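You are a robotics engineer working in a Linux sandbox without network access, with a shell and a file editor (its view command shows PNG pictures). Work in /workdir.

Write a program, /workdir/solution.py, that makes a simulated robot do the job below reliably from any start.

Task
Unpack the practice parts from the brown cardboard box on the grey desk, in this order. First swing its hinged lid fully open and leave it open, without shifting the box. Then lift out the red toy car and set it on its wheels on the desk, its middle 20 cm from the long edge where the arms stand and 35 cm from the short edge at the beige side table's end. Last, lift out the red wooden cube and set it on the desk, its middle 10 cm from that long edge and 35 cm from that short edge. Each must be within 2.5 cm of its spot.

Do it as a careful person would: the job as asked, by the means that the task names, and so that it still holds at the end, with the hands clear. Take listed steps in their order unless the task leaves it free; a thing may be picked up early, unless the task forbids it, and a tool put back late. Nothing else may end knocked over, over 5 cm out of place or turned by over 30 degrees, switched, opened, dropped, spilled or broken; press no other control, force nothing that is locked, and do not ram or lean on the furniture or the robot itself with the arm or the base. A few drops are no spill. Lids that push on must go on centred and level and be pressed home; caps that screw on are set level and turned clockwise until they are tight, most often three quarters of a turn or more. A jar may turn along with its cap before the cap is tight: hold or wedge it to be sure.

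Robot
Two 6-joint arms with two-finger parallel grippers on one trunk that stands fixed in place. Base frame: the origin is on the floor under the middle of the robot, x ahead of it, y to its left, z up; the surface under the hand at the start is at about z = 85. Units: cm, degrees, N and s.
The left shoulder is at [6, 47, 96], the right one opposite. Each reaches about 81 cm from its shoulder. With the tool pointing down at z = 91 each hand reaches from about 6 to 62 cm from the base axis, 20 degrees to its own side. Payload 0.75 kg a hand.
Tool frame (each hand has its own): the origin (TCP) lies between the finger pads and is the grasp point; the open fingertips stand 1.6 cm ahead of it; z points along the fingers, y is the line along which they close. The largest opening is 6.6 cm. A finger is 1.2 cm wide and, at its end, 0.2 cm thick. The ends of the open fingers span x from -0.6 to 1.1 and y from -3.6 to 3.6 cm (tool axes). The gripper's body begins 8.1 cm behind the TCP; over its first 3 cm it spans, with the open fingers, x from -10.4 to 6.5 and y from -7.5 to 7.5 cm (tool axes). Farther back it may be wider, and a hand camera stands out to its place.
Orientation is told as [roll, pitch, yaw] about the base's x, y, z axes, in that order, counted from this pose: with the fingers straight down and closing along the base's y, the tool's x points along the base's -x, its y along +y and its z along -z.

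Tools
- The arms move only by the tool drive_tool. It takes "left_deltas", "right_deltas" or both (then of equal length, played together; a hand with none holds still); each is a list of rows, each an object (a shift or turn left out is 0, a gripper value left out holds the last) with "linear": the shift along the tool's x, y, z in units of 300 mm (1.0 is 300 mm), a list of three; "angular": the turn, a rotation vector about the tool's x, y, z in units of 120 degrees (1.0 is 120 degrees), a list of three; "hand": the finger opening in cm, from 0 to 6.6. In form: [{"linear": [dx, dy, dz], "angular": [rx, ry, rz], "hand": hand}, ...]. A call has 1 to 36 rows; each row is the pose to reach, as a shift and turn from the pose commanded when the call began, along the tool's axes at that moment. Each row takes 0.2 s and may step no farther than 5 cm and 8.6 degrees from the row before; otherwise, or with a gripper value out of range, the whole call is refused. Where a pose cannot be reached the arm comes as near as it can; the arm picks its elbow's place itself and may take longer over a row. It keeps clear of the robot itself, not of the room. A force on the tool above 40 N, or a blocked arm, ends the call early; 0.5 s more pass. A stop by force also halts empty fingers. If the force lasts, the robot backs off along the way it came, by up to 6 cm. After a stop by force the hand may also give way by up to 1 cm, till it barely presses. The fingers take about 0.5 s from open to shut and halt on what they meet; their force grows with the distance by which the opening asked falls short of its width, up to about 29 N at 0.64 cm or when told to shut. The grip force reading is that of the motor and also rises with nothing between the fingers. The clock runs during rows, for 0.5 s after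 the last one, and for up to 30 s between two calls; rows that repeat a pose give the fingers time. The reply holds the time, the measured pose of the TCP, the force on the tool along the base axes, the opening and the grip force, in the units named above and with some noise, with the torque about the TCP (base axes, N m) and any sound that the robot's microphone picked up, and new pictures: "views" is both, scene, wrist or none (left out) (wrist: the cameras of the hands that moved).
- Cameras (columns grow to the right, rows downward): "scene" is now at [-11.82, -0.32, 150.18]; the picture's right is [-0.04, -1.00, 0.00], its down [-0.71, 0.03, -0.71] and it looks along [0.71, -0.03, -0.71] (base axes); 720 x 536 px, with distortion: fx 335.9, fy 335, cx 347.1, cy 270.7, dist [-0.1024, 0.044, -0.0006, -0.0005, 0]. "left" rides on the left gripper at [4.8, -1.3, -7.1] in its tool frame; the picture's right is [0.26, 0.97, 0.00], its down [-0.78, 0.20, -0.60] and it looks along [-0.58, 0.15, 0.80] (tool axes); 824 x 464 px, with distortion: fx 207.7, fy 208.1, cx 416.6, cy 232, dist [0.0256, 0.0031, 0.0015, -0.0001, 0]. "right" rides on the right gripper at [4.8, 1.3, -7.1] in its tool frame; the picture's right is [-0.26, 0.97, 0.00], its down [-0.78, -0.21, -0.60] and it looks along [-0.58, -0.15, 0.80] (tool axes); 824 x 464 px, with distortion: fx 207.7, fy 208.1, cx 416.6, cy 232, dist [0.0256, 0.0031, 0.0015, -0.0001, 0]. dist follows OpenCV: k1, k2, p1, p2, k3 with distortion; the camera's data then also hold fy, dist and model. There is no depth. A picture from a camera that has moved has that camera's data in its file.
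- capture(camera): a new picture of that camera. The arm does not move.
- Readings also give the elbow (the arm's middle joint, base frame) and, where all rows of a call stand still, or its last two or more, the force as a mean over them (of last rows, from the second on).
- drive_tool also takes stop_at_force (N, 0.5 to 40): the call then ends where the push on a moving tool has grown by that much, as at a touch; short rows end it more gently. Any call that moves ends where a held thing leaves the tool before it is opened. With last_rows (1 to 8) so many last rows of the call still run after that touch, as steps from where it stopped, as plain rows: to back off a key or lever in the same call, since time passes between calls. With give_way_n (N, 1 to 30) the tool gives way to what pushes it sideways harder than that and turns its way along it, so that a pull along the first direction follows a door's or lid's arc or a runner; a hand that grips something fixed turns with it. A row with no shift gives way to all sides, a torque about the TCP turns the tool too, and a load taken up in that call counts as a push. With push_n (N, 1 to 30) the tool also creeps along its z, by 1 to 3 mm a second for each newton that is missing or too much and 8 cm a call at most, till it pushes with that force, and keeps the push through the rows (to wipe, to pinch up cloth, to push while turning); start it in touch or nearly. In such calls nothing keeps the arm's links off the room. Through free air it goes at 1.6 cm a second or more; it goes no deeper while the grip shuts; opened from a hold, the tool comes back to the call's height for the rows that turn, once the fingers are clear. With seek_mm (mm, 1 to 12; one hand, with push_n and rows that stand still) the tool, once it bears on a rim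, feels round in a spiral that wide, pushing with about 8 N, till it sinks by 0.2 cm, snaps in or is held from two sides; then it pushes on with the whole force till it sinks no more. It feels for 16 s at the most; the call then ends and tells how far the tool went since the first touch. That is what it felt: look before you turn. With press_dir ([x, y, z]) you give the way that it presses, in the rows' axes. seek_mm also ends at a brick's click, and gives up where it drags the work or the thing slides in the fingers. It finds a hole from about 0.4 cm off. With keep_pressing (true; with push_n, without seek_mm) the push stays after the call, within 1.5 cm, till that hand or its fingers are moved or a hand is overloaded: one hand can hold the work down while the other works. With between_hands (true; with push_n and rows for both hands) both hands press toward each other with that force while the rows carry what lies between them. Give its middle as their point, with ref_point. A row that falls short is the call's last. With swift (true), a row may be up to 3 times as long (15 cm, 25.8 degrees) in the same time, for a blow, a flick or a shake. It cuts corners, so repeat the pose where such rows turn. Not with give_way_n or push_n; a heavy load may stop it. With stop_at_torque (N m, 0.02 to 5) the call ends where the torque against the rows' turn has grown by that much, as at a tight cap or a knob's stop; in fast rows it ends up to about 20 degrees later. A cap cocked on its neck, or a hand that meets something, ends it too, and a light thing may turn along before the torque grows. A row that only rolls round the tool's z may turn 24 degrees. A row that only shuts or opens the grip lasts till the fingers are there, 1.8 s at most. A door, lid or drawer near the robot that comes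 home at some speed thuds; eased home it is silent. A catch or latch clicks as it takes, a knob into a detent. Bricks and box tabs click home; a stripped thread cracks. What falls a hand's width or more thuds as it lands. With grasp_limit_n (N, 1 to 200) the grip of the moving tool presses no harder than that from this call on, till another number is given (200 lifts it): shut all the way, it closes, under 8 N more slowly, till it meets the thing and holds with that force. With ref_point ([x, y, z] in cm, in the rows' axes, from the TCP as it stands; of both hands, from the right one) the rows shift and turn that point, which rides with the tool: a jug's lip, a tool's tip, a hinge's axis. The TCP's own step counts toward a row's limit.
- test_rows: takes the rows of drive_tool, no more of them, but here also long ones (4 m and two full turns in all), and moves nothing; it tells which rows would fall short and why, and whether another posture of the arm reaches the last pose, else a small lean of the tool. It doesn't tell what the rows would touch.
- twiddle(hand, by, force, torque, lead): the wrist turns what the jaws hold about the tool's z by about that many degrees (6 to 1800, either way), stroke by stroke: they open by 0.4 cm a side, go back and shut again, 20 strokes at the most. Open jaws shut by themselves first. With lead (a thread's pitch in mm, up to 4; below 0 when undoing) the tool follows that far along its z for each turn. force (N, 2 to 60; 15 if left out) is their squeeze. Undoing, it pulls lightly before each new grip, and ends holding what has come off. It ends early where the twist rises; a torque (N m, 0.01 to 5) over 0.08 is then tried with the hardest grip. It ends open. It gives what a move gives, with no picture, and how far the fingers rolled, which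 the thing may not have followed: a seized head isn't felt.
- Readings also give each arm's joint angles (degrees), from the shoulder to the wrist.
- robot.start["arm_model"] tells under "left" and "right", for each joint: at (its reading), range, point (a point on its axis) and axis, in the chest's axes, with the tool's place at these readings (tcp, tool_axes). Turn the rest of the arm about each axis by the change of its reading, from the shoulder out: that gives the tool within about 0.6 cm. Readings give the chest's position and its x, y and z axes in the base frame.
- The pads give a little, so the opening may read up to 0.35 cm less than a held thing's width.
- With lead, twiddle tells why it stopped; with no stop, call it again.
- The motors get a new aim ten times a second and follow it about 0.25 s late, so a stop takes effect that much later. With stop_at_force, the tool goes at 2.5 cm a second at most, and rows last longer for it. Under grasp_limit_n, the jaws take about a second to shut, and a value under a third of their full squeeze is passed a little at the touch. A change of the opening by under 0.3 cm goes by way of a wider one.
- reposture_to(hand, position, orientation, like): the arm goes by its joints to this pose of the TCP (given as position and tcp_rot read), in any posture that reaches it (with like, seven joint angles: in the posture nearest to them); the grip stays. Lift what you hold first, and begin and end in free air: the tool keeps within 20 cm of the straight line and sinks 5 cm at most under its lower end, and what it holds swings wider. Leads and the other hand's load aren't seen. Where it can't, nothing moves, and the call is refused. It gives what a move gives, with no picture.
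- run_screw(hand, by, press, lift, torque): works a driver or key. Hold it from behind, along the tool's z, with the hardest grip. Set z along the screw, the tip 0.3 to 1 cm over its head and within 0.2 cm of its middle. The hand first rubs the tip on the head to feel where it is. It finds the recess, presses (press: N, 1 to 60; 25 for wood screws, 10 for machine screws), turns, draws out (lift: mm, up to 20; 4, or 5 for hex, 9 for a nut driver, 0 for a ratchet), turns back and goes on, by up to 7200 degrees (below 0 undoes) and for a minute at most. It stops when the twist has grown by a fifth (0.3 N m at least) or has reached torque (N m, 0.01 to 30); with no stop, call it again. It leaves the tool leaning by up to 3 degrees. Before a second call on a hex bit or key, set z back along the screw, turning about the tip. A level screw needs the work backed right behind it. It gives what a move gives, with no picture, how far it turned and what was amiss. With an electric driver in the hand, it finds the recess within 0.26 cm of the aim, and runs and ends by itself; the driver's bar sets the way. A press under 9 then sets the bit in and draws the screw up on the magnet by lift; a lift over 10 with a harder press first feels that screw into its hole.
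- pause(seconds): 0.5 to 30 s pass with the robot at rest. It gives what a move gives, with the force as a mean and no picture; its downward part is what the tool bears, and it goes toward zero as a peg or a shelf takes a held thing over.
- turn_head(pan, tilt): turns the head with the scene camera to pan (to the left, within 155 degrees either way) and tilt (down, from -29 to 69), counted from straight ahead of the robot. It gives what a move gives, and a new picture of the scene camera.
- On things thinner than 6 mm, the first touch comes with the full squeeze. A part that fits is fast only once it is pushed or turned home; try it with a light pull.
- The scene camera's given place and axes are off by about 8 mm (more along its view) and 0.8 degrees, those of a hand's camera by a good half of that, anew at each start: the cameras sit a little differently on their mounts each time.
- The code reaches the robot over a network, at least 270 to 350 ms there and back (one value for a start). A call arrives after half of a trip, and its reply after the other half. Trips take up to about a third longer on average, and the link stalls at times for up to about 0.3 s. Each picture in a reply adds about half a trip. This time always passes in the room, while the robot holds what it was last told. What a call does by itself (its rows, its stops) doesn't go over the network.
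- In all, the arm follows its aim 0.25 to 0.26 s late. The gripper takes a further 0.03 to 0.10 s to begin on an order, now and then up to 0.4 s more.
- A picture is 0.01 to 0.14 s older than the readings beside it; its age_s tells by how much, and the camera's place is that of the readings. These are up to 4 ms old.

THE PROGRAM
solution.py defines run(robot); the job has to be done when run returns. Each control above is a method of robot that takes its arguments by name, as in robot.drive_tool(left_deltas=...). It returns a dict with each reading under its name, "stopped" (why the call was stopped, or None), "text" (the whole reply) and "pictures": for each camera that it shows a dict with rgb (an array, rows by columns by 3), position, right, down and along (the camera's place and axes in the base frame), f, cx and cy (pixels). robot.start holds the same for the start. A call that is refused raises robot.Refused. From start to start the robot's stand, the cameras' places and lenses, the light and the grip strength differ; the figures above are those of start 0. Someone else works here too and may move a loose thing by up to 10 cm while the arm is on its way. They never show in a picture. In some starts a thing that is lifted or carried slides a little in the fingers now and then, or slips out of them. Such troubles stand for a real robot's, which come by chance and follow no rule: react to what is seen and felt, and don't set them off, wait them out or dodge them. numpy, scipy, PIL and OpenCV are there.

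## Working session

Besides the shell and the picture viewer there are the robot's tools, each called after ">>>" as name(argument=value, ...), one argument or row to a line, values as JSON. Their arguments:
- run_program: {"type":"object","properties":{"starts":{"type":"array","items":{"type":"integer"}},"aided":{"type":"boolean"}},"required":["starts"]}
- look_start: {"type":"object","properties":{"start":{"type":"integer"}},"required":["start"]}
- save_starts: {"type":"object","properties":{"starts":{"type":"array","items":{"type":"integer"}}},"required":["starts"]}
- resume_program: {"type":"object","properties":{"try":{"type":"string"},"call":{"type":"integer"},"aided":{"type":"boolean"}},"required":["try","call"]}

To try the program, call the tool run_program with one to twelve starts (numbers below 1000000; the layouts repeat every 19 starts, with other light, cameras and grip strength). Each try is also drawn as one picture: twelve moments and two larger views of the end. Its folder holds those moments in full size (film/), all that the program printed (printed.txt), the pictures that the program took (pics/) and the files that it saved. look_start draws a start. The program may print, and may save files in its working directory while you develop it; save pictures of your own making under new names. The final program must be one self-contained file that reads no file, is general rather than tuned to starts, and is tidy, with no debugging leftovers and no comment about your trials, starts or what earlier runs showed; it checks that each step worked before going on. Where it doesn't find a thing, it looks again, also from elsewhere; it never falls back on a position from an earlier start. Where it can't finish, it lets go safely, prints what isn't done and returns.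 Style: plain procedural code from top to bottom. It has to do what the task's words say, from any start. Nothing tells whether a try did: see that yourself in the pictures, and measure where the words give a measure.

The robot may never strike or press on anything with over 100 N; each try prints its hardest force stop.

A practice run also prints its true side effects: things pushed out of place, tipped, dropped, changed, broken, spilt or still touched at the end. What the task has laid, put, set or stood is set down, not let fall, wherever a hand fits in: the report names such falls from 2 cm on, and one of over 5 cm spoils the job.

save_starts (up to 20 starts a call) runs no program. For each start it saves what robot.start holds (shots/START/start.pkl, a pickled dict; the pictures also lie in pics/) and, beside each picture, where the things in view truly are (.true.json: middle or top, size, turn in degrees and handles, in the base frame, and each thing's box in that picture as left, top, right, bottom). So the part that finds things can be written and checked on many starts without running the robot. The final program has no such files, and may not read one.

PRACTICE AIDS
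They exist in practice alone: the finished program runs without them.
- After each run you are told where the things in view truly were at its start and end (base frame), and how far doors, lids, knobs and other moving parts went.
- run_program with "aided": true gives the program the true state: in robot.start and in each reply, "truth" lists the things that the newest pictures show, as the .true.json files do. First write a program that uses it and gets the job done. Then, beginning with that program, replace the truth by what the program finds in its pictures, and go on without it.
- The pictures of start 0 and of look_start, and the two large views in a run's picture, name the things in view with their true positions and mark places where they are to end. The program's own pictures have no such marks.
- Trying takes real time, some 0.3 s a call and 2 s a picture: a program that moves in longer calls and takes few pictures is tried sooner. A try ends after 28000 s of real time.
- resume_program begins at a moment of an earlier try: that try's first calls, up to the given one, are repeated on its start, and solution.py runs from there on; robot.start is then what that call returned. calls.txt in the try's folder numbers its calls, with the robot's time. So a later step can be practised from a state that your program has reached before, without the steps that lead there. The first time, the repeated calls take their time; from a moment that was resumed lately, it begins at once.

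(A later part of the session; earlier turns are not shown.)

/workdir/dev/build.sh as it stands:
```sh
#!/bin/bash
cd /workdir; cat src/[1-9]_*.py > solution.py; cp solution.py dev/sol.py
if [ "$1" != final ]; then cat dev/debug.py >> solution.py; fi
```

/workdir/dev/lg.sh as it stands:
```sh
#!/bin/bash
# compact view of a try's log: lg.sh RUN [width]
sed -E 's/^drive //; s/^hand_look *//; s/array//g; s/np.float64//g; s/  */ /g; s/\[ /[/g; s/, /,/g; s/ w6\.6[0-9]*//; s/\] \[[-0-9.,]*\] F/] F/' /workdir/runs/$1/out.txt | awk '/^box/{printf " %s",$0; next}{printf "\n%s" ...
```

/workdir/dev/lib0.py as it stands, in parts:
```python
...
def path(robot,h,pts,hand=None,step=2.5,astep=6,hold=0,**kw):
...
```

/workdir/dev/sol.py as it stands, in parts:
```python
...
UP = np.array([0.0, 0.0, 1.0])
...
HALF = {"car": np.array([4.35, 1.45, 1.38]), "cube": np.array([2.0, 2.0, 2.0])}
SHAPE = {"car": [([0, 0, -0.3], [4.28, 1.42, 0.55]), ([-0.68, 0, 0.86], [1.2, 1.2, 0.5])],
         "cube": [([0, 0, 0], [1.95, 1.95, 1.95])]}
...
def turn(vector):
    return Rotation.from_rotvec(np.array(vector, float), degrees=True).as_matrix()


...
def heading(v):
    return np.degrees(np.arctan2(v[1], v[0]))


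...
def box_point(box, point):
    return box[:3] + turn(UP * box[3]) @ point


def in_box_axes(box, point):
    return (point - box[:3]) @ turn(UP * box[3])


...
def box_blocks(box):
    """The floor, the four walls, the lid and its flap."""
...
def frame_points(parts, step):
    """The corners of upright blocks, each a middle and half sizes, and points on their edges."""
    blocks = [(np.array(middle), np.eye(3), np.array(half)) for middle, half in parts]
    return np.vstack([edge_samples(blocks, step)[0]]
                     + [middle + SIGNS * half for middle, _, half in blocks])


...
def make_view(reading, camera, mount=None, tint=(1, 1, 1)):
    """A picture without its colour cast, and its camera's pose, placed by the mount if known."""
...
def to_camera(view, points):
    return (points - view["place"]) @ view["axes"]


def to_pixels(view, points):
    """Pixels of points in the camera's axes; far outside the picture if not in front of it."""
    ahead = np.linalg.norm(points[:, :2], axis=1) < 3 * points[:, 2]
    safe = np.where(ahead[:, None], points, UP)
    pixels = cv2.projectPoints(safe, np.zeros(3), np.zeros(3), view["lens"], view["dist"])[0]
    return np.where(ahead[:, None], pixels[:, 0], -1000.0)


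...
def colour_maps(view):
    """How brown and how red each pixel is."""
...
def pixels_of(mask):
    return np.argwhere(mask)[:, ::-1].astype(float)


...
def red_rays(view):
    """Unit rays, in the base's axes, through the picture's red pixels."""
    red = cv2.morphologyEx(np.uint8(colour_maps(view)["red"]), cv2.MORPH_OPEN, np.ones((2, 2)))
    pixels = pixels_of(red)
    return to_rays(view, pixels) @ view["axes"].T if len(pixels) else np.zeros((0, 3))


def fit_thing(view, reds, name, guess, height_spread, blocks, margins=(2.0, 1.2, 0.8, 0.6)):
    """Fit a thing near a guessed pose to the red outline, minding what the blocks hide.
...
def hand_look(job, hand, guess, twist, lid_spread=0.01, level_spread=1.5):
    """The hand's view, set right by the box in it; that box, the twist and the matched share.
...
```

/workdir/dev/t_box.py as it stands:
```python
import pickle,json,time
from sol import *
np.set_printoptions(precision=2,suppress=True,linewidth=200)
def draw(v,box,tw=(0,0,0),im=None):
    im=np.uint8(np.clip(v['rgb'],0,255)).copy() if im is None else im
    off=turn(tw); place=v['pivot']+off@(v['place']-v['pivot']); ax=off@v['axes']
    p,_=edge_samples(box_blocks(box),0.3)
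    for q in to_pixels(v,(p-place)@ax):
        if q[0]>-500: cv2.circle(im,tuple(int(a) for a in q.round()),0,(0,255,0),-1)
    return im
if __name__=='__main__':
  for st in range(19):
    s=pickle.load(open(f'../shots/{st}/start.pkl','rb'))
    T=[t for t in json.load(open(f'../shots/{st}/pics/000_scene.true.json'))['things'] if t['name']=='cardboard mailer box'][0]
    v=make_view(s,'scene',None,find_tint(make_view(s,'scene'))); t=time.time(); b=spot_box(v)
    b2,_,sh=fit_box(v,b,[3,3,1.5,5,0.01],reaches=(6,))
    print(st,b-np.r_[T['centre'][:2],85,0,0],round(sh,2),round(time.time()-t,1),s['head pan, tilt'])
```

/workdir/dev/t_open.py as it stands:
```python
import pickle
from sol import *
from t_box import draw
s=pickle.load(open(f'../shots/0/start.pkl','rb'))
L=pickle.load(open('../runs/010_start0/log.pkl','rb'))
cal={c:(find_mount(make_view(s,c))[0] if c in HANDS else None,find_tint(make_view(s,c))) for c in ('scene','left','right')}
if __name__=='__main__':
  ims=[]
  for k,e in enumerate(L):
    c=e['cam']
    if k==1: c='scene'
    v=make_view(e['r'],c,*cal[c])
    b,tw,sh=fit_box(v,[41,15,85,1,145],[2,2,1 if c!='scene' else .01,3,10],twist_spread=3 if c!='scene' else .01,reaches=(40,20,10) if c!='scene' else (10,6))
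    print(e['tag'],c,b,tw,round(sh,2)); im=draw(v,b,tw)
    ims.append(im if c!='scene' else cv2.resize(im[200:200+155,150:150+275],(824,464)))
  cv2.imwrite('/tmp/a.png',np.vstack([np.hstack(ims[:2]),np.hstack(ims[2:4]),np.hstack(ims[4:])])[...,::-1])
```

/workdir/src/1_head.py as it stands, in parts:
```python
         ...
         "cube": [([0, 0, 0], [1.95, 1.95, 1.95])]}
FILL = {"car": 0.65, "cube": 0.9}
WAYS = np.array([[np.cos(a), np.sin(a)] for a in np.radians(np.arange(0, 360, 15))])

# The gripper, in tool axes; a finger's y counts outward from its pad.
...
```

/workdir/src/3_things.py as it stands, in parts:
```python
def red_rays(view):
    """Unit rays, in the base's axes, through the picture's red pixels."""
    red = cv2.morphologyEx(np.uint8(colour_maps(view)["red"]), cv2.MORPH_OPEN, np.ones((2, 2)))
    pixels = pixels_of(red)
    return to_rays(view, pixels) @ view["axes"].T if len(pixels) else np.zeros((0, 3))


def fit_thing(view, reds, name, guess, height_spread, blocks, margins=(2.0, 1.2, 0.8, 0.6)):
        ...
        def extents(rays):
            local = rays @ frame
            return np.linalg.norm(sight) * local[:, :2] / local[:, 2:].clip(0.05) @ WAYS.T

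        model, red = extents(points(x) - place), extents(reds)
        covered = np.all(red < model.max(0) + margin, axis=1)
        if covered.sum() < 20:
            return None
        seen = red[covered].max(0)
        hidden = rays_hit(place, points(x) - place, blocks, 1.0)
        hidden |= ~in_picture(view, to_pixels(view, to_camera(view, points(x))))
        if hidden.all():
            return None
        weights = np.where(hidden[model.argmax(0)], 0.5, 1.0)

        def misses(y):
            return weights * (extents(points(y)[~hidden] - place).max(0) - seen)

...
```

```bash
cd /workdir && cat runs/014_start2/printed.txt | uniq -c | head -20; sed -n '45,56p' runs/014_start2/calls.txt | cut -c1-260; dev/lg.sh 014_start2 230 | sed -n '100,125p'; python3 - <<'E'
import pickle
L=pickle.load(open('/workdir/runs/014_start2/log.pkl','rb'))['log']
for k in (48,49,50):
    print(k,L[k]['stopped'],L[k]['left_joint angles'],L[k]['left_position'],L[k]['left_tcp_rot'], list(L[k].keys()))
E
```

```text
      2 Lid: the left arm was stopped: stopped in row 5 (left hand): the force on the tool passed its limit at 40 N (the readings are from after the stop); the commanded pose is now the measured one
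     21 Once more: the car is not where it was
      1 Not done: car (too many attempts failed).
45 116.0 s drive_tool
46 117.0 s drive_tool
47 118.1 s drive_tool
48 119.2 s drive_tool
49 120.2 s drive_tool
50 121.2 s drive_tool
51 122.8 s drive_tool
52 124.9 s drive_tool
53 125.8 s drive_tool
54 131.8 s drive_tool
55 134.9 s drive_tool
56 137.8 s drive_tool
#81 t222.2 l n2 [35.82,21.34,94.55] F[1.8,1.5,-10.0] w3.89 L150.0 car[42.0,-9.8,86.6]/-27.0/0 cube[35.8,22.1,93.6]/-88.0/0 B[37.5,14.9]/-88.0
#82 t226.3 l n16 [29.96,-8.96,96.0] F[-9.1,21.9,-4.9] w3.89 L150.0 car[42.0,-9.8,86.6]/-27.0/0 cube[30.3,-7.9,95.0]/-145.0/1 B[37.5,14.9]/-88.0
#83 t228.3 l n6 [30.05,-10.27,90.94] F[-10.9,23.7,-1.6] w3.89 L150.0 car[42.0,-9.8,86.6]/-27.0/0 cube[30.4,-9.1,90.0]/-146.0/3 B[37.5,14.9]/-88.0
#84 t229.7 l n3 [30.42,-10.62,90.16] F[1.9,-5.1,6.0] w3.89 L150.0 car[42.0,-9.8,86.6]/-27.0/0 cube[30.7,-9.5,89.2]/-146.0/2 B[37.5,14.9]/-88.0
#85 t230.7 l n1 [30.45,-10.65,89.88] F[0.8,-5.0,6.7] w3.89 L150.0 car[42.0,-9.8,86.6]/-27.0/0 cube[30.7,-9.5,88.9]/-146.0/2 B[37.5,14.9]/-88.0
#86 t231.7 l n1 [30.42,-10.61,89.5] F[-0.4,-1.0,4.8] w3.89 L150.0 car[42.0,-9.8,86.6]/-27.0/0 cube[30.7,-9.5,88.5]/-146.0/2 B[37.5,14.9]/-88.0
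#87 t232.8 l n1 [30.44,-10.63,89.18] F[1.7,-5.4,6.5] w3.89 L150.0 car[42.0,-9.8,86.6]/-27.0/0 cube[30.7,-9.5,88.2]/-146.0/2 B[37.5,14.9]/-88.0
#88 t233.8 l n1 [30.45,-10.66,88.78] F[0.8,-4.8,5.7] w3.89 L150.0 car[42.0,-9.8,86.6]/-27.0/0 cube[30.8,-9.6,87.8]/-146.0/2 B[37.5,14.9]/-88.0
#89 t234.8 l n1 [30.45,-10.64,88.48] F[1.4,-4.4,6.1] w3.89 L150.0 car[42.0,-9.8,86.6]/-27.0/0 cube[30.7,-9.5,87.5]/-146.0/2 B[37.5,14.9]/-88.0
#90 t235.8 l n1 [30.46,-10.66,88.12] F[1.8,-4.7,5.9] w3.89 L150.0 car[42.0,-9.8,86.6]/-27.0/0 cube[30.8,-9.6,87.1]/-146.0/2 B[37.5,14.9]/-88.0
#91 t236.8 l n1 [30.53,-10.77,88.08] F[3.8,-9.7,8.9] w3.89 L150.0 car[42.0,-9.8,86.6]/-27.0/0 cube[30.8,-9.6,87.1]/-146.0/2 B[37.5,14.9]/-88.0
#92 t237.8 l n1 [30.58,-10.84,88.08] F[5.5,-11.0,11.1] w3.89 L150.0 car[42.0,-9.8,86.6]/-27.0/0 cube[30.9,-9.7,87.1]/-146.0/2 B[37.5,14.9]/-88.0
#93 t238.8 l n1 [30.59,-10.85,88.08] F[0.0,-1.5,4.6] w3.89 L150.0 car[42.0,-9.8,86.6]/-27.0/0 cube[30.9,-9.8,87.0]/-146.0/2 B[37.5,14.9]/-88.0
#94 t240.4 l n3 [30.57,-10.7,87.94] F[-1.1,1.8,3.7] w6.5 L150.0 car[42.0,-9.8,86.6]/-27.0/0 cube[30.9,-9.7,87.0]/-146.0/0 B[37.5,14.9]/-88.0
#95 t246.1 l n24 [28.41,39.76,107.53] F[11.9,-4.3,5.9] w6.5 L150.0 car[42.0,-9.8,86.6]/-27.0/0 cube[30.9,-9.7,87.0]/-146.0/0 B[37.5,14.9]/-88.0
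#96 t247.1 r n1 [28.04,-37.7,107.57] F[2.2,1.1,0.8] L150.0 car[42.0,-9.8,86.6]/-27.0/0 cube[30.9,-9.7,87.0]/-146.0/0 B[37.5,14.9]/-88.0
track_box [36.54 13.95 83.72 0.58 150. ]
find_things car[37.52 -11.63 85.1 ] inbox[0.73 -25.59 1.39] yaw-4 up1.0 cube[29.07 -10.84 85.71] inbox[-7.72 -24.72 1.99] yaw31 up1.0
plan_move {'cost': (0.03),'hand': 'right','opening': (5.4),'width': (2.9),'grasp': (([37.8,-11.7,87.1]),([0.,0.,-1.]),([0.08,1. ,0. ])),'place': (([39.5,-10.5,87. ]),([0.,0.,-1.]),([-1. ,0.08,0. ]))}
#97 t251.6 r n13 [37.81,-11.95,97.38] F[-13.8,-16.2,-6.1] L150.0 car[42.0,-9.8,86.6]/-27.0/0 cube[30.9,-9.7,87.0]/-146.0/0 B[37.5,14.9]/-88.0 box[36.68 13.71 84.98 2.67 150. ] sh0.88
find_things car[42.7 -10.3 86.35] inbox[4.89 -24.27 1.36] yaw154 up1.0 cube[31.59 -10.31 86.98] inbox[-6.21 -23.76 1.99] yaw34 up1.0
#98 t256.5 r n14 [28.53,-37.58,107.54] F[11.6,5.6,6.1] L150.0 car[42.0,-9.8,86.6]/-27.0/0 cube[30.9,-9.7,87.0]/-146.0/0 B[37.5,14.9]/-88.0
#99 t257.5 r n1 [28.44,-37.72,107.51] F[12.0,6.0,6.1] L150.0 car[42.0,-9.8,86.6]/-27.0/0 cube[30.9,-9.7,87.0]/-146.0/0 B[37.5,14.9]/-88.0
track_box [36.53 13.95 83.72 0.59 150. ]
find_things car[37.99 -11.71 85.1 ] inbox[1.2 -25.67 1.39] yaw176 up1.0 cube[29.05 -10.86 85.71] inbox[-7.74 -24.73 1.99] yaw31 up1.0
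plan_move {'cost': (0.03),'hand': 'right','opening': (5.4),'width': (2.9),'grasp': (([38.3,-11.7,87.1]),([0.,0.,-1.]),([0.08,1. ,-0. ])),'place': (([39.5,-10.5,87. ]),([0.,0.,-1.]),([-1. ,0.08,0. ]))}
48 None [64.0, 59.8, 0.0, 33.7, -22.0, 62.3, 42.6] [41.4, -10.46, 87.17] [1.3, -32.1, -27.8] ['stopped', 't', 'left_position', 'left_tcp_rot', 'left_ft_force', 'left_mean force', 'left_torque', 'left_gripper_width', 'left_grasp_force', 'left_joint angles', 'left_elbow', 'right_position', 'right_tcp_rot', 'right_ft_force', 'right_mean force', 'right_torque', 'right_gripper_width', 'right_grasp_force', 'right_joint angles', 'right_elbow', "left joints allow a turn about the tool's z of", 'chest position', 'chest axes', 'head pan, tilt', 'stops so far', 'truth', 'pictures']
49 None [65.8, 54.3, 0.0, 18.4, -20.3, 82.8, 37.2] [38.73, -8.91, 100.62] [1.1, -31.7, -26.9] ['stopped', 't', 'left_position', 'left_tcp_rot', 'left_ft_force', 'left_torque', 'left_gripper_width', 'left_grasp_force', 'left_joint angles', 'left_elbow', 'left hand out of reach, approached as far as the arm can', 'right_position', 'right_tcp_rot', 'right_ft_force', 'right_torque', 'right_gripper_width', 'right_grasp_force', 'right_joint angles', 'right_elbow', "left joints allow a turn about the tool's z of", 'chest position', 'chest axes', 'head pan, tilt', 'stops so far', 'truth', 'pictures']
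50 None [65.8, 54.6, 0.0, 17.3, -20.3, 83.3, 37.1] [38.7, -8.93, 100.82] [0.9, -31.9, -26.8] ['stopped', 't', 'left_position', 'left_tcp_rot', 'left_ft_force', 'left_mean force', 'left_torque', 'left_gripper_width', 'left_grasp_force', 'left_joint angles', 'left_elbow', 'right_position', 'right_tcp_rot', 'right_ft_force', 'right_mean force', 'right_torque', 'right_gripper_width', 'right_grasp_force', 'right_joint angles', 'right_elbow', "right joints allow a turn about the tool's z of", 'chest position', 'chest axes', 'head pan, tilt', 'stops so far', 'truth', 'pictures']
```

```bash
cd /workdir && ls runs/014_start2/pics | grep scene.png; cat runs/014_start2/calls.txt | wc -l
```

```text
000_scene.png
001_scene.png
014_scene.png
042_scene.png
071_scene.png
082_scene.png
096_scene.png
129_scene.png
132_scene.png
135_scene.png
138_scene.png
141_scene.png
144_scene.png
147_scene.png
150_scene.png
153_scene.png
156_scene.png
159_scene.png
162_scene.png
165_scene.png
168_scene.png
171_scene.png
174_scene.png
177_scene.png
180_scene.png
183_scene.png
186_scene.png
189_scene.png
162
```

```bash
cd /workdir && python3 - <<'E'
import cv2, numpy as np
a=[cv2.imread(f'runs/014_start2/pics/{n}_scene.png') for n in ('071','096','129')]
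b=[cv2.resize(x[120:420,100:620],None,fx=1.3,fy=1.3) for x in a]
cv2.imwrite('/tmp/v.png',np.vstack(b))
E
```

```text
(no output)
```

View /tmp/v.png

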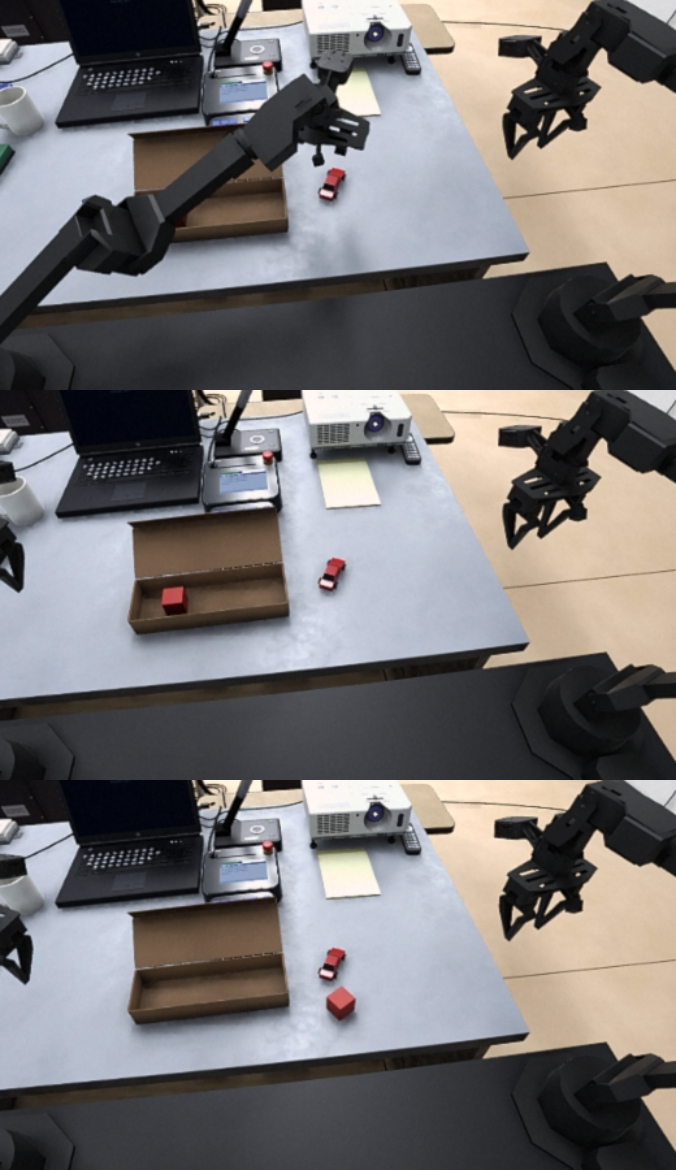

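```bash
cd /workdir && cat > dev/t_car.py <<'E'
import sys,pickle; sys.path.insert(0,'/workdir/dev')
from sol import *
np.set_printoptions(precision=2,suppress=True)
D=pickle.load(open('/workdir/runs/014_start2/log.pkl','rb')); L=D['log']; job=D['job']
out=[]
for k in (68,96):
    v=make_view(L[k],'scene',None,job['tint']['scene'])
    box=job['box']
    red=colour_maps(v)['red']
    im=np.uint8(v['rgb'].clip(0,255))[...,::-1].copy()
    raw=L[k]['pictures']['scene']['rgb'][...,::-1]
    m=im.copy(); m[red]=(0,255,0)
    s=(slice(240,310),slice(335,385))
    out+=[cv2.resize(x[s],None,fx=6,fy=6,interpolation=cv2.INTER_NEAREST) for x in (raw,m)]
    reds=red_rays(v)
    for yaw in range(0,360,45):
        f=fit_thing(v,reds,'car',(np.array([41,-11,box[2]+1.38]),turn(UP*yaw)),0.05,box_blocks(box)[1:])
        print(k,yaw,f and (f['pose'][0],round(heading(f['pose'][1][:,0])),round(f['misfit'],2),round(f['due']),round(f['lack']),f['covered'].sum()))
cv2.imwrite('/tmp/v.png',np.hstack(out))
E
python3 dev/t_car.py
```

```text
68 0 (array([ 39.88, -11.17,  85.1 ]), -24, np.float64(0.57), 195, 5, np.int64(190))
68 45 (array([ 39.88, -11.17,  85.1 ]), -23, np.float64(0.57), 195, 5, np.int64(190))
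68 90 (array([ 39.89, -11.17,  85.1 ]), 156, np.float64(0.56), 195, 5, np.int64(190))
68 135 (array([ 39.88, -11.17,  85.1 ]), 156, np.float64(0.56), 195, 5, np.int64(190))
68 180 (array([ 39.88, -11.17,  85.1 ]), 156, np.float64(0.57), 195, 5, np.int64(190))
68 225 (array([ 39.88, -11.17,  85.1 ]), 157, np.float64(0.57), 195, 5, np.int64(190))
68 270 (array([ 39.89, -11.17,  85.1 ]), -24, np.float64(0.56), 195, 5, np.int64(190))
68 315 (array([ 39.88, -11.17,  85.1 ]), -24, np.float64(0.56), 195, 5, np.int64(190))
96 0 (array([ 39.88, -11.17,  85.1 ]), -24, np.float64(0.57), 195, 6, np.int64(189))
96 45 (array([ 39.88, -11.17,  85.1 ]), -23, np.float64(0.57), 195, 6, np.int64(189))
96 90 (array([ 39.88, -11.17,  85.1 ]), 156, np.float64(0.57), 195, 6, np.int64(189))
96 135 (array([ 39.88, -11.17,  85.1 ]), 156, np.float64(0.57), 195, 6, np.int64(189))
96 180 (array([ 39.88, -11.17,  85.1 ]), 156, np.float64(0.57), 195, 6, np.int64(189))
96 225 (array([ 39.88, -11.17,  85.1 ]), 157, np.float64(0.57), 195, 6, np.int64(189))
96 270 (array([ 39.88, -11.17,  85.1 ]), -24, np.float64(0.57), 195, 6, np.int64(189))
96 315 (array([ 39.88, -11.17,  85.1 ]), -24, np.float64(0.57), 195, 6, np.int64(189))
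```

View /tmp/v.png

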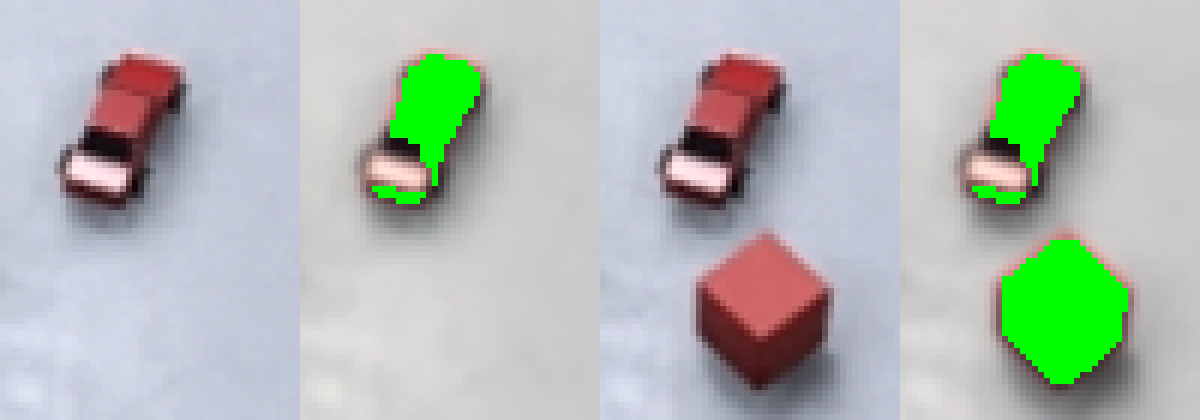

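```bash
cd /workdir && cat > dev/t_car.py <<'E'
import sys,pickle; sys.path.insert(0,'/workdir/dev')
from sol import *
np.set_printoptions(precision=2,suppress=True,linewidth=200)
D=pickle.load(open('/workdir/runs/014_start2/log.pkl','rb')); L=D['log']; job=D['job']
out=[]
k=96
v=make_view(L[k],'scene',None,job['tint']['scene'])
box=job['box']; print(box, job['spots'])
reds=red_rays(v)
raw=L[k]['pictures']['scene']['rgb'][...,::-1]
S=12
im=cv2.resize(raw[240:310,335:385],None,fx=S,fy=S,interpolation=cv2.INTER_CUBIC)
for name,g,yaw in (('car',[41,-11,1.38],-24),('cube',[29,-11,2],30)):
    f=fit_thing(v,reds,name,(np.array(g)+UP*box[2],turn(UP*yaw)),0.05,box_blocks(box)[1:])
    print(f['pose'][0],f['misfit'],f['due'],f['lack'])
    p=f['pose'][0]+frame_points(SHAPE[name],0.25)@f['pose'][1].T
    for q in to_pixels(v,to_camera(v,p)):
        cv2.circle(im,tuple(np.int32((q-[335,240]+0.5)*S)),1,(0,255,0),-1)
cv2.imwrite('/tmp/v.png',im)
E
python3 dev/t_car.py
```

```text
[ 36.52  13.94  83.73   0.58 150.  ] {'car': array([ 39.48, -10.84,  83.71]), 'cube': array([ 29.48, -10.68,  83.71])}
[ 39.88 -11.17  85.1 ] 0.5714751371401723 195.3488031935063 6.348803193506313
[ 29.06 -10.84  85.72] 0.34635455717442265 363.57238446297123 3.572384462971229
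```

View /tmp/v.png

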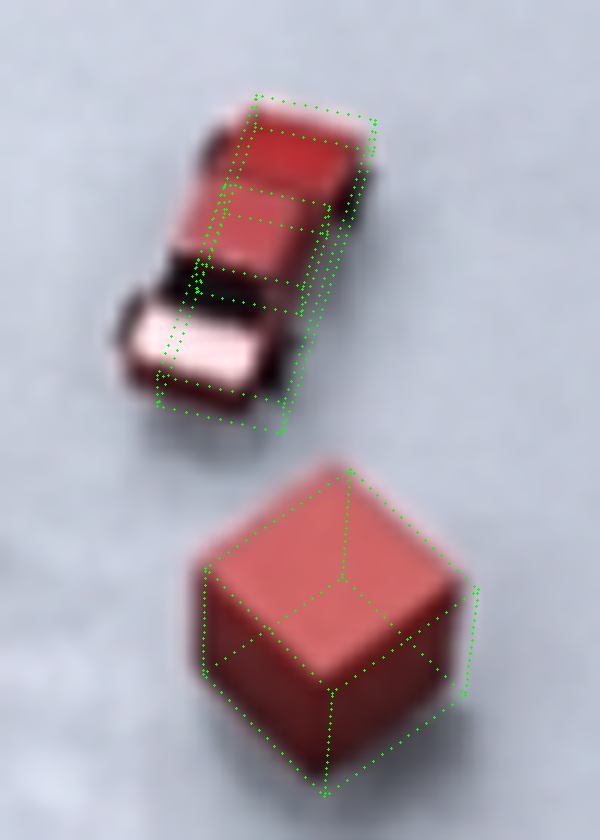

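```bash
cd /workdir && python3 - <<'E'
import re
def sub(f,a,b,n=1):
    s=open(f).read(); assert s.count(a)>=1,(f,a); open(f,'w').write(s.replace(a,b) if n==0 else s.replace(a,b,n))
sub('src/3_things.py','''    red = cv2.morphologyEx(np.uint8(colour_maps(view)["red"]), cv2.MORPH_OPEN, np.ones((2, 2)))
    pixels = pixels_of(red)
''','''    red = cv2.erode(np.uint8(colour_maps(view)["red"]), np.ones((2, 2)), anchor=(0, 0))
    pixels = pixels_of(cv2.dilate(red, np.ones((2, 2)), anchor=(1, 1)))
''')
sub('src/3_things.py','''        seen = red[covered].max(0)
''','''        pixel = np.linalg.norm(sight) / view["lens"][0, 0]
        seen = red[covered].max(0) + RED_BLEED * pixel
''')
sub('src/1_head.py','''FILL = {"car": 0.65, "cube": 0.9}
''','''FILL = {"car": 0.65, "cube": 0.9}
RED_BLEED = 0.8
''')
E
dev/build.sh; python3 dev/t_car.py; cat dev/t_things.py | head -50
```

```text
[ 36.52  13.94  83.73   0.58 150.  ] {'car': array([ 39.48, -10.84,  83.71]), 'cube': array([ 29.48, -10.68,  83.71])}
[ 40.19 -10.85  85.1 ] 0.35844566024440216 197.42123962389306 8.421239623893058
[ 29.36 -10.64  85.73] 0.15847095232467348 362.3648222008255 2.364822200825472
import time
from sol import *
from t_open import L,cal
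np.set_printoptions(precision=2,suppress=True,linewidth=200)
for e in L:
  for c in (e['cam'],'scene'):
    v=make_view(e['r'],c,*cal[c]); sc=c=='scene'
    b,tw,sh=fit_box(v,[41,15,85,1,149],[2,2,1.5 if sc else 1,3,.5],twist_spread=.01 if sc else 3,reaches=(10,6) if sc else (40,20,10))
    off=turn(tw); v['place']=v['pivot']+off@(v['place']-v['pivot']); v['axes']=off@v['axes']
    t=time.time(); T=find_things(v,b); t=time.time()-t
    o=[]
    for n,p in T.items():
        f=fit_thing(v,red_rays(v),n,p,.3,box_blocks(b)[1:]+v['fingers'])
        o.append(f"{n} {in_box_axes(b,p[0])} {heading(p[1][:,0])-b[3]:.0f} dz {f['pose'][0][2]-p[0][2]:.2f} m {f['misfit']:.2f} {f['covered'].sum()/f['due']:.2f}")
    print(e['tag'],c,round(sh,2),*o,round(t,1))
```

```bash
cd /workdir/dev && python3 t_things.py 2>&1 | cut -c1-170 | head -30
```

```text
x right 0.81 car [-0.07 -5.84  1.78] -91 dz -0.08 m 0.17 1.21 cube [0.05 7.68 2.41] -3 dz 0.33 m 0.20 1.16 0.7
x scene 0.72 car [-0.01 -5.99  1.78] 88 dz -0.08 m 0.16 1.22 cube [0.72 7.23 2.4 ] -2 dz -0.07 m 0.24 0.98 0.5
y right 0.81 car [ 0.06 -5.38  1.77] -91 dz -0.36 m 0.20 1.21 cube [0.   7.64 2.41] 1 dz 0.29 m 0.19 1.12 0.8
y scene 0.75 car [ 0.01 -5.98  1.78] 88 dz -0.07 m 0.14 1.26 cube [0.83 7.21 2.4 ] -2 dz -0.08 m 0.25 0.98 0.4
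car left 0.86 car [ 0.02 -5.7   1.77] 89 dz -0.14 m 0.07 1.39 0.4
car scene 0.6 car [ 0.   -5.99  1.78] -93 dz -0.07 m 0.14 1.14 cube [0.64 7.17 2.4 ] -2 dz -0.10 m 0.20 1.00 0.4
car left 0.94 car [ 0.02 -5.92  1.75] -89 dz -0.36 m 0.08 1.23 0.5
car scene 0.7 cube [0.52 7.13 2.4 ] -2 dz -0.05 m 0.17 1.04 0.6
car left 0.9 car [ 0.06 -5.95  1.78] -90 dz 0.04 m 0.05 1.19 cube [0.05 7.24 2.41] -1 dz 0.21 m 0.16 1.22 1.2
car scene 0.66 car [ 0.09 -5.92  1.78] 88 dz -0.12 m 0.15 1.10 cube [0.71 7.22 2.4 ] -2 dz -0.11 m 0.24 0.99 0.6
cube left 0.72 car [ 0.12 -6.02  1.77] -88 dz -0.30 m 0.15 1.36 cube [0.03 6.96 2.4 ] -1 dz 1.15 m 0.33 1.00 1.0
cube scene 0.68 car [ 0.03 -6.    1.78] -93 dz -0.06 m 0.14 1.18 cube [0.18 6.89 2.4 ] -12 dz -0.07 m 0.16 0.90 0.6
```

```bash
cd /workdir && cat > dev/t_bleed.py <<'E'
import sys,pickle; sys.path.insert(0,'/workdir/dev')
import sol
from sol import *
np.set_printoptions(precision=2,suppress=True,linewidth=200)
D=pickle.load(open('/workdir/runs/014_start2/log.pkl','rb')); L=D['log']; job=D['job']
for k,name in ((29,'car'),(30,'car'),(31,'car'),(32,'car'),(73,'cube'),(74,'cube'),(75,'cube'),(76,'cube')):
    if 'left' not in (L[k].get('pictures') or {}): print(k,'no pic'); continue
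    job['now']=L[k]
    v,b,tw,sh=hand_look(job,'left',np.array([37,14.5,85,1,150]),np.zeros(3))
    o=[]
    for bl in (0,0.4,0.8):
        sol.RED_BLEED=bl
        g=(box_point(b,[0,-6 if name=='car' else 7,0.4+HALF[name][2]]),turn(UP*(b[3]+90)))
        for sp in (0.3,1.5):
            f=fit_thing(v,red_rays(v),name,g,sp,box_blocks(b)[1:]+v['fingers'])
            o.append(f"{f['pose'][0]-g[0]} {f['misfit']:.2f}" if sp<1 else f"z{(f['pose'][0]-g[0])[2]:.2f} |")
    print(k,name,*o)
E
python3 dev/t_bleed.py;  dev/lg.sh 014_start2 150 | sed -n '33,47p'
```

```text
29 car [ 0.02  0.02 -0.57] 0.08 z-0.74 | [ 0.01  0.08 -0.48] 0.08 z-0.64 | [-0.    0.13 -0.39] 0.08 z-0.54 |
30 car [ 0.02 -0.02 -0.54] 0.08 z-0.68 | [ 0.01  0.03 -0.47] 0.08 z-0.60 | [-0.    0.08 -0.4 ] 0.08 z-0.52 |
31 car [ 0.03 -0.36 -0.5 ] 0.10 z-0.61 | [ 0.02 -0.33 -0.46] 0.10 z-0.56 | [ 0.01 -0.29 -0.41] 0.10 z-0.51 |
32 no pic
73 cube [ 0.03 -0.09 -0.  ] 0.05 z-0.00 | [-0.03 -0.1   0.09] 0.06 z0.17 | [-0.1  -0.11  0.18] 0.06 z0.33 |
74 cube [ 0.06 -0.14  0.01] 0.05 z0.01 | [ 0.01 -0.15  0.07] 0.05 z0.12 | [-0.04 -0.17  0.14] 0.05 z0.23 |
75 cube [ 0.02 -0.01 -0.04] 0.03 z-0.05 | [-0.03 -0.02  0.02] 0.03 z0.02 | [-0.07 -0.02  0.07] 0.03 z0.09 |
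76 cube [ 0.19  0.15 -0.2 ] 0.18 z-0.24 | [ 0.14  0.14 -0.16] 0.18 z-0.20 | [ 0.1   0.14 -0.12] 0.18 z-0.15 |
find_things car[35.24 7.74 85.49] inbox[-0.46 -6.35 1.78] yaw83 up1.0 cube[35.97 20.99 86.11] inbox[0.02 6.91 2.4 ] yaw-1 up1.0
plan_move {'cost': (3.49),'hand': 'left','opening': (4.1),'width': (2.9),'grasp': (([35.3,7.9,87.7]),([-0.07,-0.57,-0.82]),([0.99,-0.11,-0. ])),'place
#28 t87.5 l n16 [35.24,11.49,97.73] F[-10.9,10.2,-1.1] L150.0 car[36.8,9.0,87.0]/-90.0/0 cube[36.8,22.0,87.4]/-90.0/0 B[36.8,15.0]/-90.0 box[36.84 14.
find_things car[36.99 8.5 86.92] inbox[0.09 -5.51 1.76] yaw91 up1.0 box[36.84 14.01 85.16 0.55 150. ] sh0.87 tip[0.21 -2.65 10.99]
plan_move {'cost': (3.73),'hand': 'left','opening': (4.1),'width': (2.9),'grasp': (([37. ,8.4,87.4]),([0.01,-0.5 ,-0.87]),([1. ,0.01,-0. ])),'place': 
#29 t92.3 l n4 [37.07,9.97,94.08] F[-11.5,11.8,-0.7] w4.09 L150.0 car[36.8,9.0,87.0]/-90.0/0 cube[36.8,22.0,87.4]/-90.0/0 B[36.8,15.0]/-90.0 box[36.7 
#30 t94.8 l n4 [37.31,9.48,92.39] F[2.9,-1.6,6.2] w4.09 L150.0 car[36.8,9.0,87.0]/-90.0/0 cube[36.8,22.0,87.4]/-90.0/0 B[36.8,15.0]/-90.0 box[36.75 14
#31 t97.6 l n5 [36.92,9.03,89.42] F[3.5,-1.7,6.7] w4.09 L150.0 car[36.8,9.0,87.0]/-90.0/0 cube[36.8,22.0,87.4]/-90.0/0 B[36.8,15.0]/-90.0 box[36.81 14
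#32 t99.9 l n3 [36.81,8.8,88.15] F[1.1,-0.5,6.3] w4.09 L150.0 car[36.8,9.0,87.0]/-90.0/0 cube[36.8,22.0,87.4]/-90.0/0 B[36.8,15.0]/-90.0
#33 t101.1 l n2 [36.86,8.68,87.43] F[-3.4,5.4,6.4] w4.09 L150.0 car[36.8,9.0,87.0]/-90.0/0 cube[36.8,22.0,87.4]/-90.0/0 B[36.8,15.0]/-90.0
#34 t102.7 l n3 [36.88,8.63,87.41] F[-1.6,2.8,6.6] w2.81 L150.0 car[36.9,8.9,87.0]/-90.0/0 cube[36.8,22.0,87.4]/-90.0/0 B[36.8,15.0]/-90.0
#35 t104.9 l n7 [36.42,10.53,91.26] F[-0.4,-0.3,-11.3] w2.81 L150.0 car[36.5,10.9,90.8]/-90.0/3 cube[36.7,22.1,87.4]/-90.0/0 B[36.7,15.1]/-90.0
#36 t106.3 l n3 [36.74,10.43,93.58] F[-1.4,-1.1,-10.8] w2.81 L150.0 car[36.8,10.8,93.0]/-90.0/0 cube[36.7,22.1,87.4]/-90.0/0 B[36.7,15.1]/-90.0
#37 t109.5 l n12 [39.88,-9.46,95.39] F[-12.8,29.6,-5.5] w2.81 L150.0 car[40.6,-8.8,94.9]/-28.0/3 cube[36.7,22.1,87.4]/-90.0/0 B[36.7,15.1]/-90.0
#38 t111.6 l n6 [40.95,-10.3,90.07] F[-14.6,29.6,-2.3] w2.81 L150.0 car[41.6,-9.6,89.5]/-28.0/4 cube[36.7,22.1,87.4]/-90.0/0 B[36.7,15.1]/-90.0
```

```bash
cd /workdir && cat > dev/t_shape.py <<'E'
import sys,pickle; sys.path.insert(0,'/workdir/dev')
import sol
from sol import *
np.set_printoptions(precision=2,suppress=True,linewidth=200)
D=pickle.load(open('/workdir/runs/014_start2/log.pkl','rb')); L=D['log']; job=D['job']
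out=[]
for k,h,g in ((29,'left',None),(31,'left',None),(97,'right',[42.7,-10.3,154])):
    job['now']=L[k]
    v,b,tw,sh=hand_look(job,h,np.array([37,14.5,85,1,150]),np.zeros(3))
    if g is None: g=(box_point(b,[0,-6,0.4+1.38]),turn(UP*(b[3]+90)))
    else: g=(np.array([g[0],g[1],b[2]+1.38]),turn(UP*g[2]))
    f=fit_thing(v,red_rays(v),'car',g,0.02,box_blocks(b)[1:]+v['fingers'])
    p=f['pose'][0]+frame_points(SHAPE['car'],0.25)@f['pose'][1].T
    q=to_pixels(v,to_camera(v,p)); c=np.int32(q.mean(0)); R=int(np.abs(q-c).max()+8); S=450/(2*R)
    raw=L[k]['pictures'][h]['rgb'][...,::-1]
    im=cv2.warpAffine(raw,np.array([[S,0,-(c[0]-R)*S],[0,S,-(c[1]-R)*S]]),(450,450),flags=cv2.INTER_CUBIC)
    im=np.uint8(255*(im/255.)**0.7)
    for u in q: cv2.circle(im,tuple(np.int32((u-c+R)*S)),1,(0,255,0),-1)
    out.append(im); print(f['misfit'])
cv2.imwrite('/tmp/v.png',np.hstack(out))
E
python3 dev/t_shape.py
```

```text
0.15341539794704123
0.19129529335838769
0.09828862623782778
```

View /tmp/v.png

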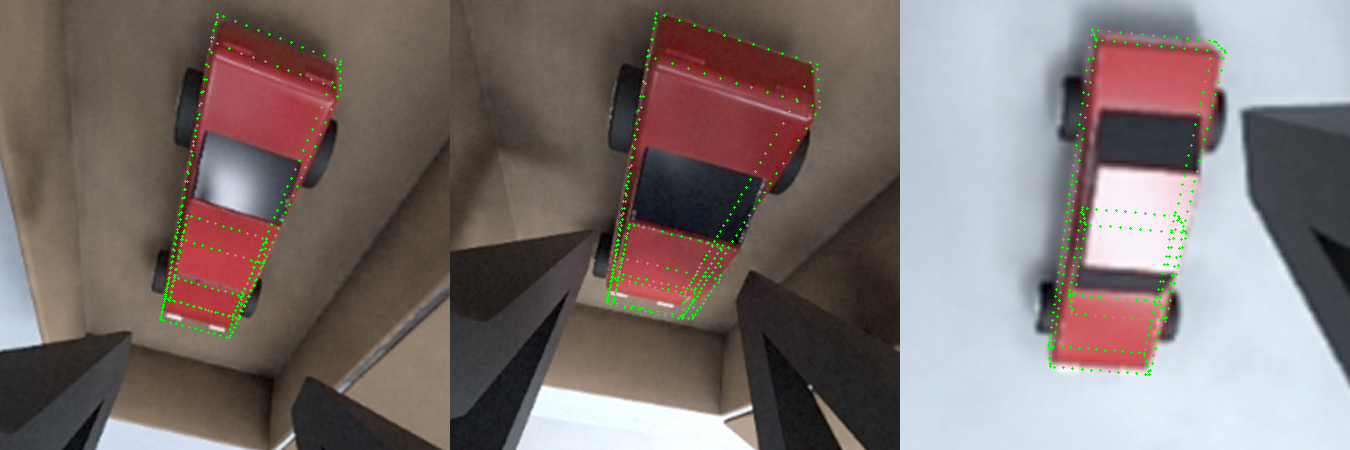

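```bash
cd /workdir && python3 - <<'E'
import json,glob
f=glob.glob('runs/014_start2/pics/096_scene*'); print(f)
import pickle
L=pickle.load(open('runs/014_start2/log.pkl','rb'))['log']
for t in L[68]['truth']:
    if t['name'] in('toy car','wooden cube'): print(t)
E
cat > dev/t_shape2.py <<'E'
import sys,pickle; sys.path.insert(0,'/workdir/dev')
import sol
from sol import *
from t_open import L as L0,cal
np.set_printoptions(precision=2,suppress=True,linewidth=200)
D=pickle.load(open('/workdir/runs/014_start2/log.pkl','rb')); L=D['log']; job=D['job']
V=[]
for k in (28,29,30,31):
    job['now']=L[k]
    v,b,tw,sh=hand_look(job,'left',np.array([37,14.5,85,1,150]),np.zeros(3)); V.append((v,b))
for e in L0:
    c=e['cam']; j={'now':e['r'],'mount':{c:cal[c][0]},'tint':{c:cal[c][1]}}
    v,b,tw,sh=hand_look(j,c,np.array([41,15,85,1,149.5]),np.zeros(3)); V.append((v,b))
out=[]
for v,b in V:
    g=(box_point(b,[0,-6,0.4+1.38]),turn(UP*(b[3]-90)))
    f=fit_thing(v,red_rays(v),'car',g,0.02,box_blocks(b)[1:]+v['fingers'])
    if f is None: continue
    p=f['pose'][0]+frame_points(SHAPE['car'],0.25)@f['pose'][1].T
    q=to_pixels(v,to_camera(v,p)); c=np.int32(q.mean(0)); R=int(np.abs(q-c).max()+8); S=330/(2*R)
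    raw=np.uint8(v['rgb'].clip(0,255))[...,::-1]
    im=cv2.warpAffine(raw,np.array([[S,0,-(c[0]-R)*S],[0,S,-(c[1]-R)*S]]),(330,330),flags=cv2.INTER_CUBIC)
    im=np.uint8(255*(im/255.)**0.7)
    for u in q: cv2.circle(im,tuple(np.int32((u-c+R)*S)),0,(0,255,0),-1)
    f2=fit_thing(v,red_rays(v),'car',g,1.5,box_blocks(b)[1:]+v['fingers'])
    out.append(im); print(round(f['misfit'],2),in_box_axes(b,f['pose'][0]),(f2['pose'][0]-g[0])[2].round(2))
while len(out)%5: out.append(out[0]*0)
cv2.imwrite('/tmp/v.png',np.vstack([np.hstack(out[i:i+5]) for i in range(0,len(out),5)]))
E
cd dev; python3 t_shape2.py
```

```text
['runs/014_start2/pics/096_scene.png', 'runs/014_start2/pics/096_scene.json']
{'name': 'toy car', 'centre': [42.0, -9.8, 86.6], 'size': [8.7, 2.9, 2.4], 'yaw': -27.0, 'tilt': 0, 'foot_top_z': [85.4, 87.7]}
{'name': 'wooden cube', 'centre': [37.3, 21.9, 87.4], 'size': [4.0, 4.0, 4.0], 'yaw': -88.0, 'tilt': 0, 'foot_top_z': [85.4, 89.4]}
0.12 [-0.   -5.42  1.78] -0.47
0.15 [-0.02 -5.7   1.78] -0.54
0.16 [-0.02 -5.76  1.78] -0.52
0.17 [-0.03 -6.13  1.78] -0.46
0.17 [-0.07 -5.84  1.78] -0.39
0.23 [ 0.06 -5.38  1.78] -1.58
0.08 [ 0.   -5.68  1.78] -0.27
0.17 [ 0.02 -5.91  1.78] -0.48
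0.05 [ 0.05 -5.98  1.78] 0.03
0.18 [ 0.12 -6.08  1.78] -0.6
```

View /tmp/v.png

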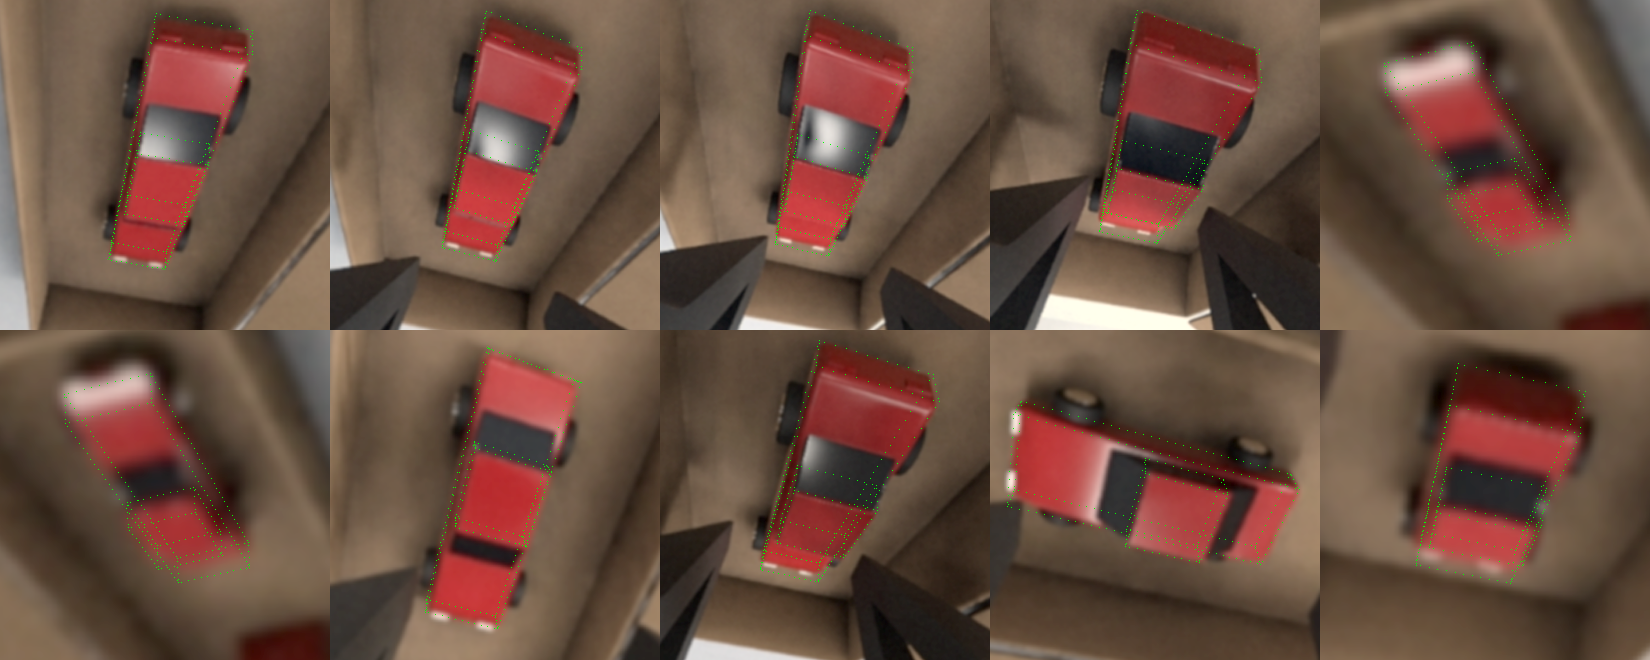

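```bash
cd /workdir/dev && cat > t_shape3.py <<'E'
import io,contextlib
with contextlib.redirect_stdout(io.StringIO()):
    from t_shape2 import *
from scipy.optimize import minimize
sol.RED_BLEED=0.5
use=[0,1,2,3,6,7,8,9]
R=[red_rays(V[i][0]) for i in use]
def shape(p):
    xr,xf,w,zb,zr,zf,cx,cl,cw,ct=p
    return [([(xr+1)/2,0,(zb+zr)/2],[(1-xr)/2,w,(zr-zb)/2]),([(xf+1)/2,0,(zb+zf)/2],[(xf-1)/2,w,(zf-zb)/2]),([cx,0,ct-0.5],[cl,cw,0.5])]
p0=np.array([-4.28,4.28,1.42,-0.85,0.25,0.25,-0.68,1.2,1.2,1.36])
def res(p,show=False):
    sol.SHAPE['car']=shape(p); o=[]
    for i,r in zip(use,R):
        v,b=V[i]
        g=(box_point(b,[0,-6,0.4+1.38]),turn(UP*(b[3]-90)))
        f=fit_thing(v,r,'car',g,3,box_blocks(b)[1:]+v['fingers'],margins=(1.0,0.6))
        d=in_box_axes(b,f['pose'][0])-[0,-6,1.78]
        o+=[f['misfit']*3,d[2],d[1]*0.5]
        if show: print(round(f['misfit'],3),d)
    return np.r_[o,(p-p0)*0.5]
res(p0,True)
r=least_squares(res,p0,diff_step=0.03,max_nfev=8); print(r.x); res(r.x,True)
E
timeout 560 python3 t_shape3.py
```

```text
0.064 [ 0.07  0.24 -0.6 ]
0.066 [ 0.02  0.01 -0.63]
0.073 [ 0.02 -0.02 -0.59]
0.094 [ 0.03 -0.35 -0.5 ]
0.06 [ 0.05  0.24 -0.39]
0.076 [ 0.11 -0.1  -0.53]
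0.067 [ 0.08  0.01 -0.02]
0.141 [ 0.23 -1.2  -0.79]
[-4.38  4.18  1.42 -0.77  0.26 -0.21 -0.7   1.19  1.23  1.36]
0.057 [0.   0.45 0.1 ]
0.052 [-0.02  0.13 -0.01]
0.039 [-0.03  0.08 -0.04]
0.034 [-0.08 -0.27 -0.11]
0.061 [0.02 0.13 0.04]
0.032 [-0.01 -0.05 -0.08]
0.063 [ 0.05 -0.11  0.02]
0.092 [ 0.08 -0.21  0.03]
```

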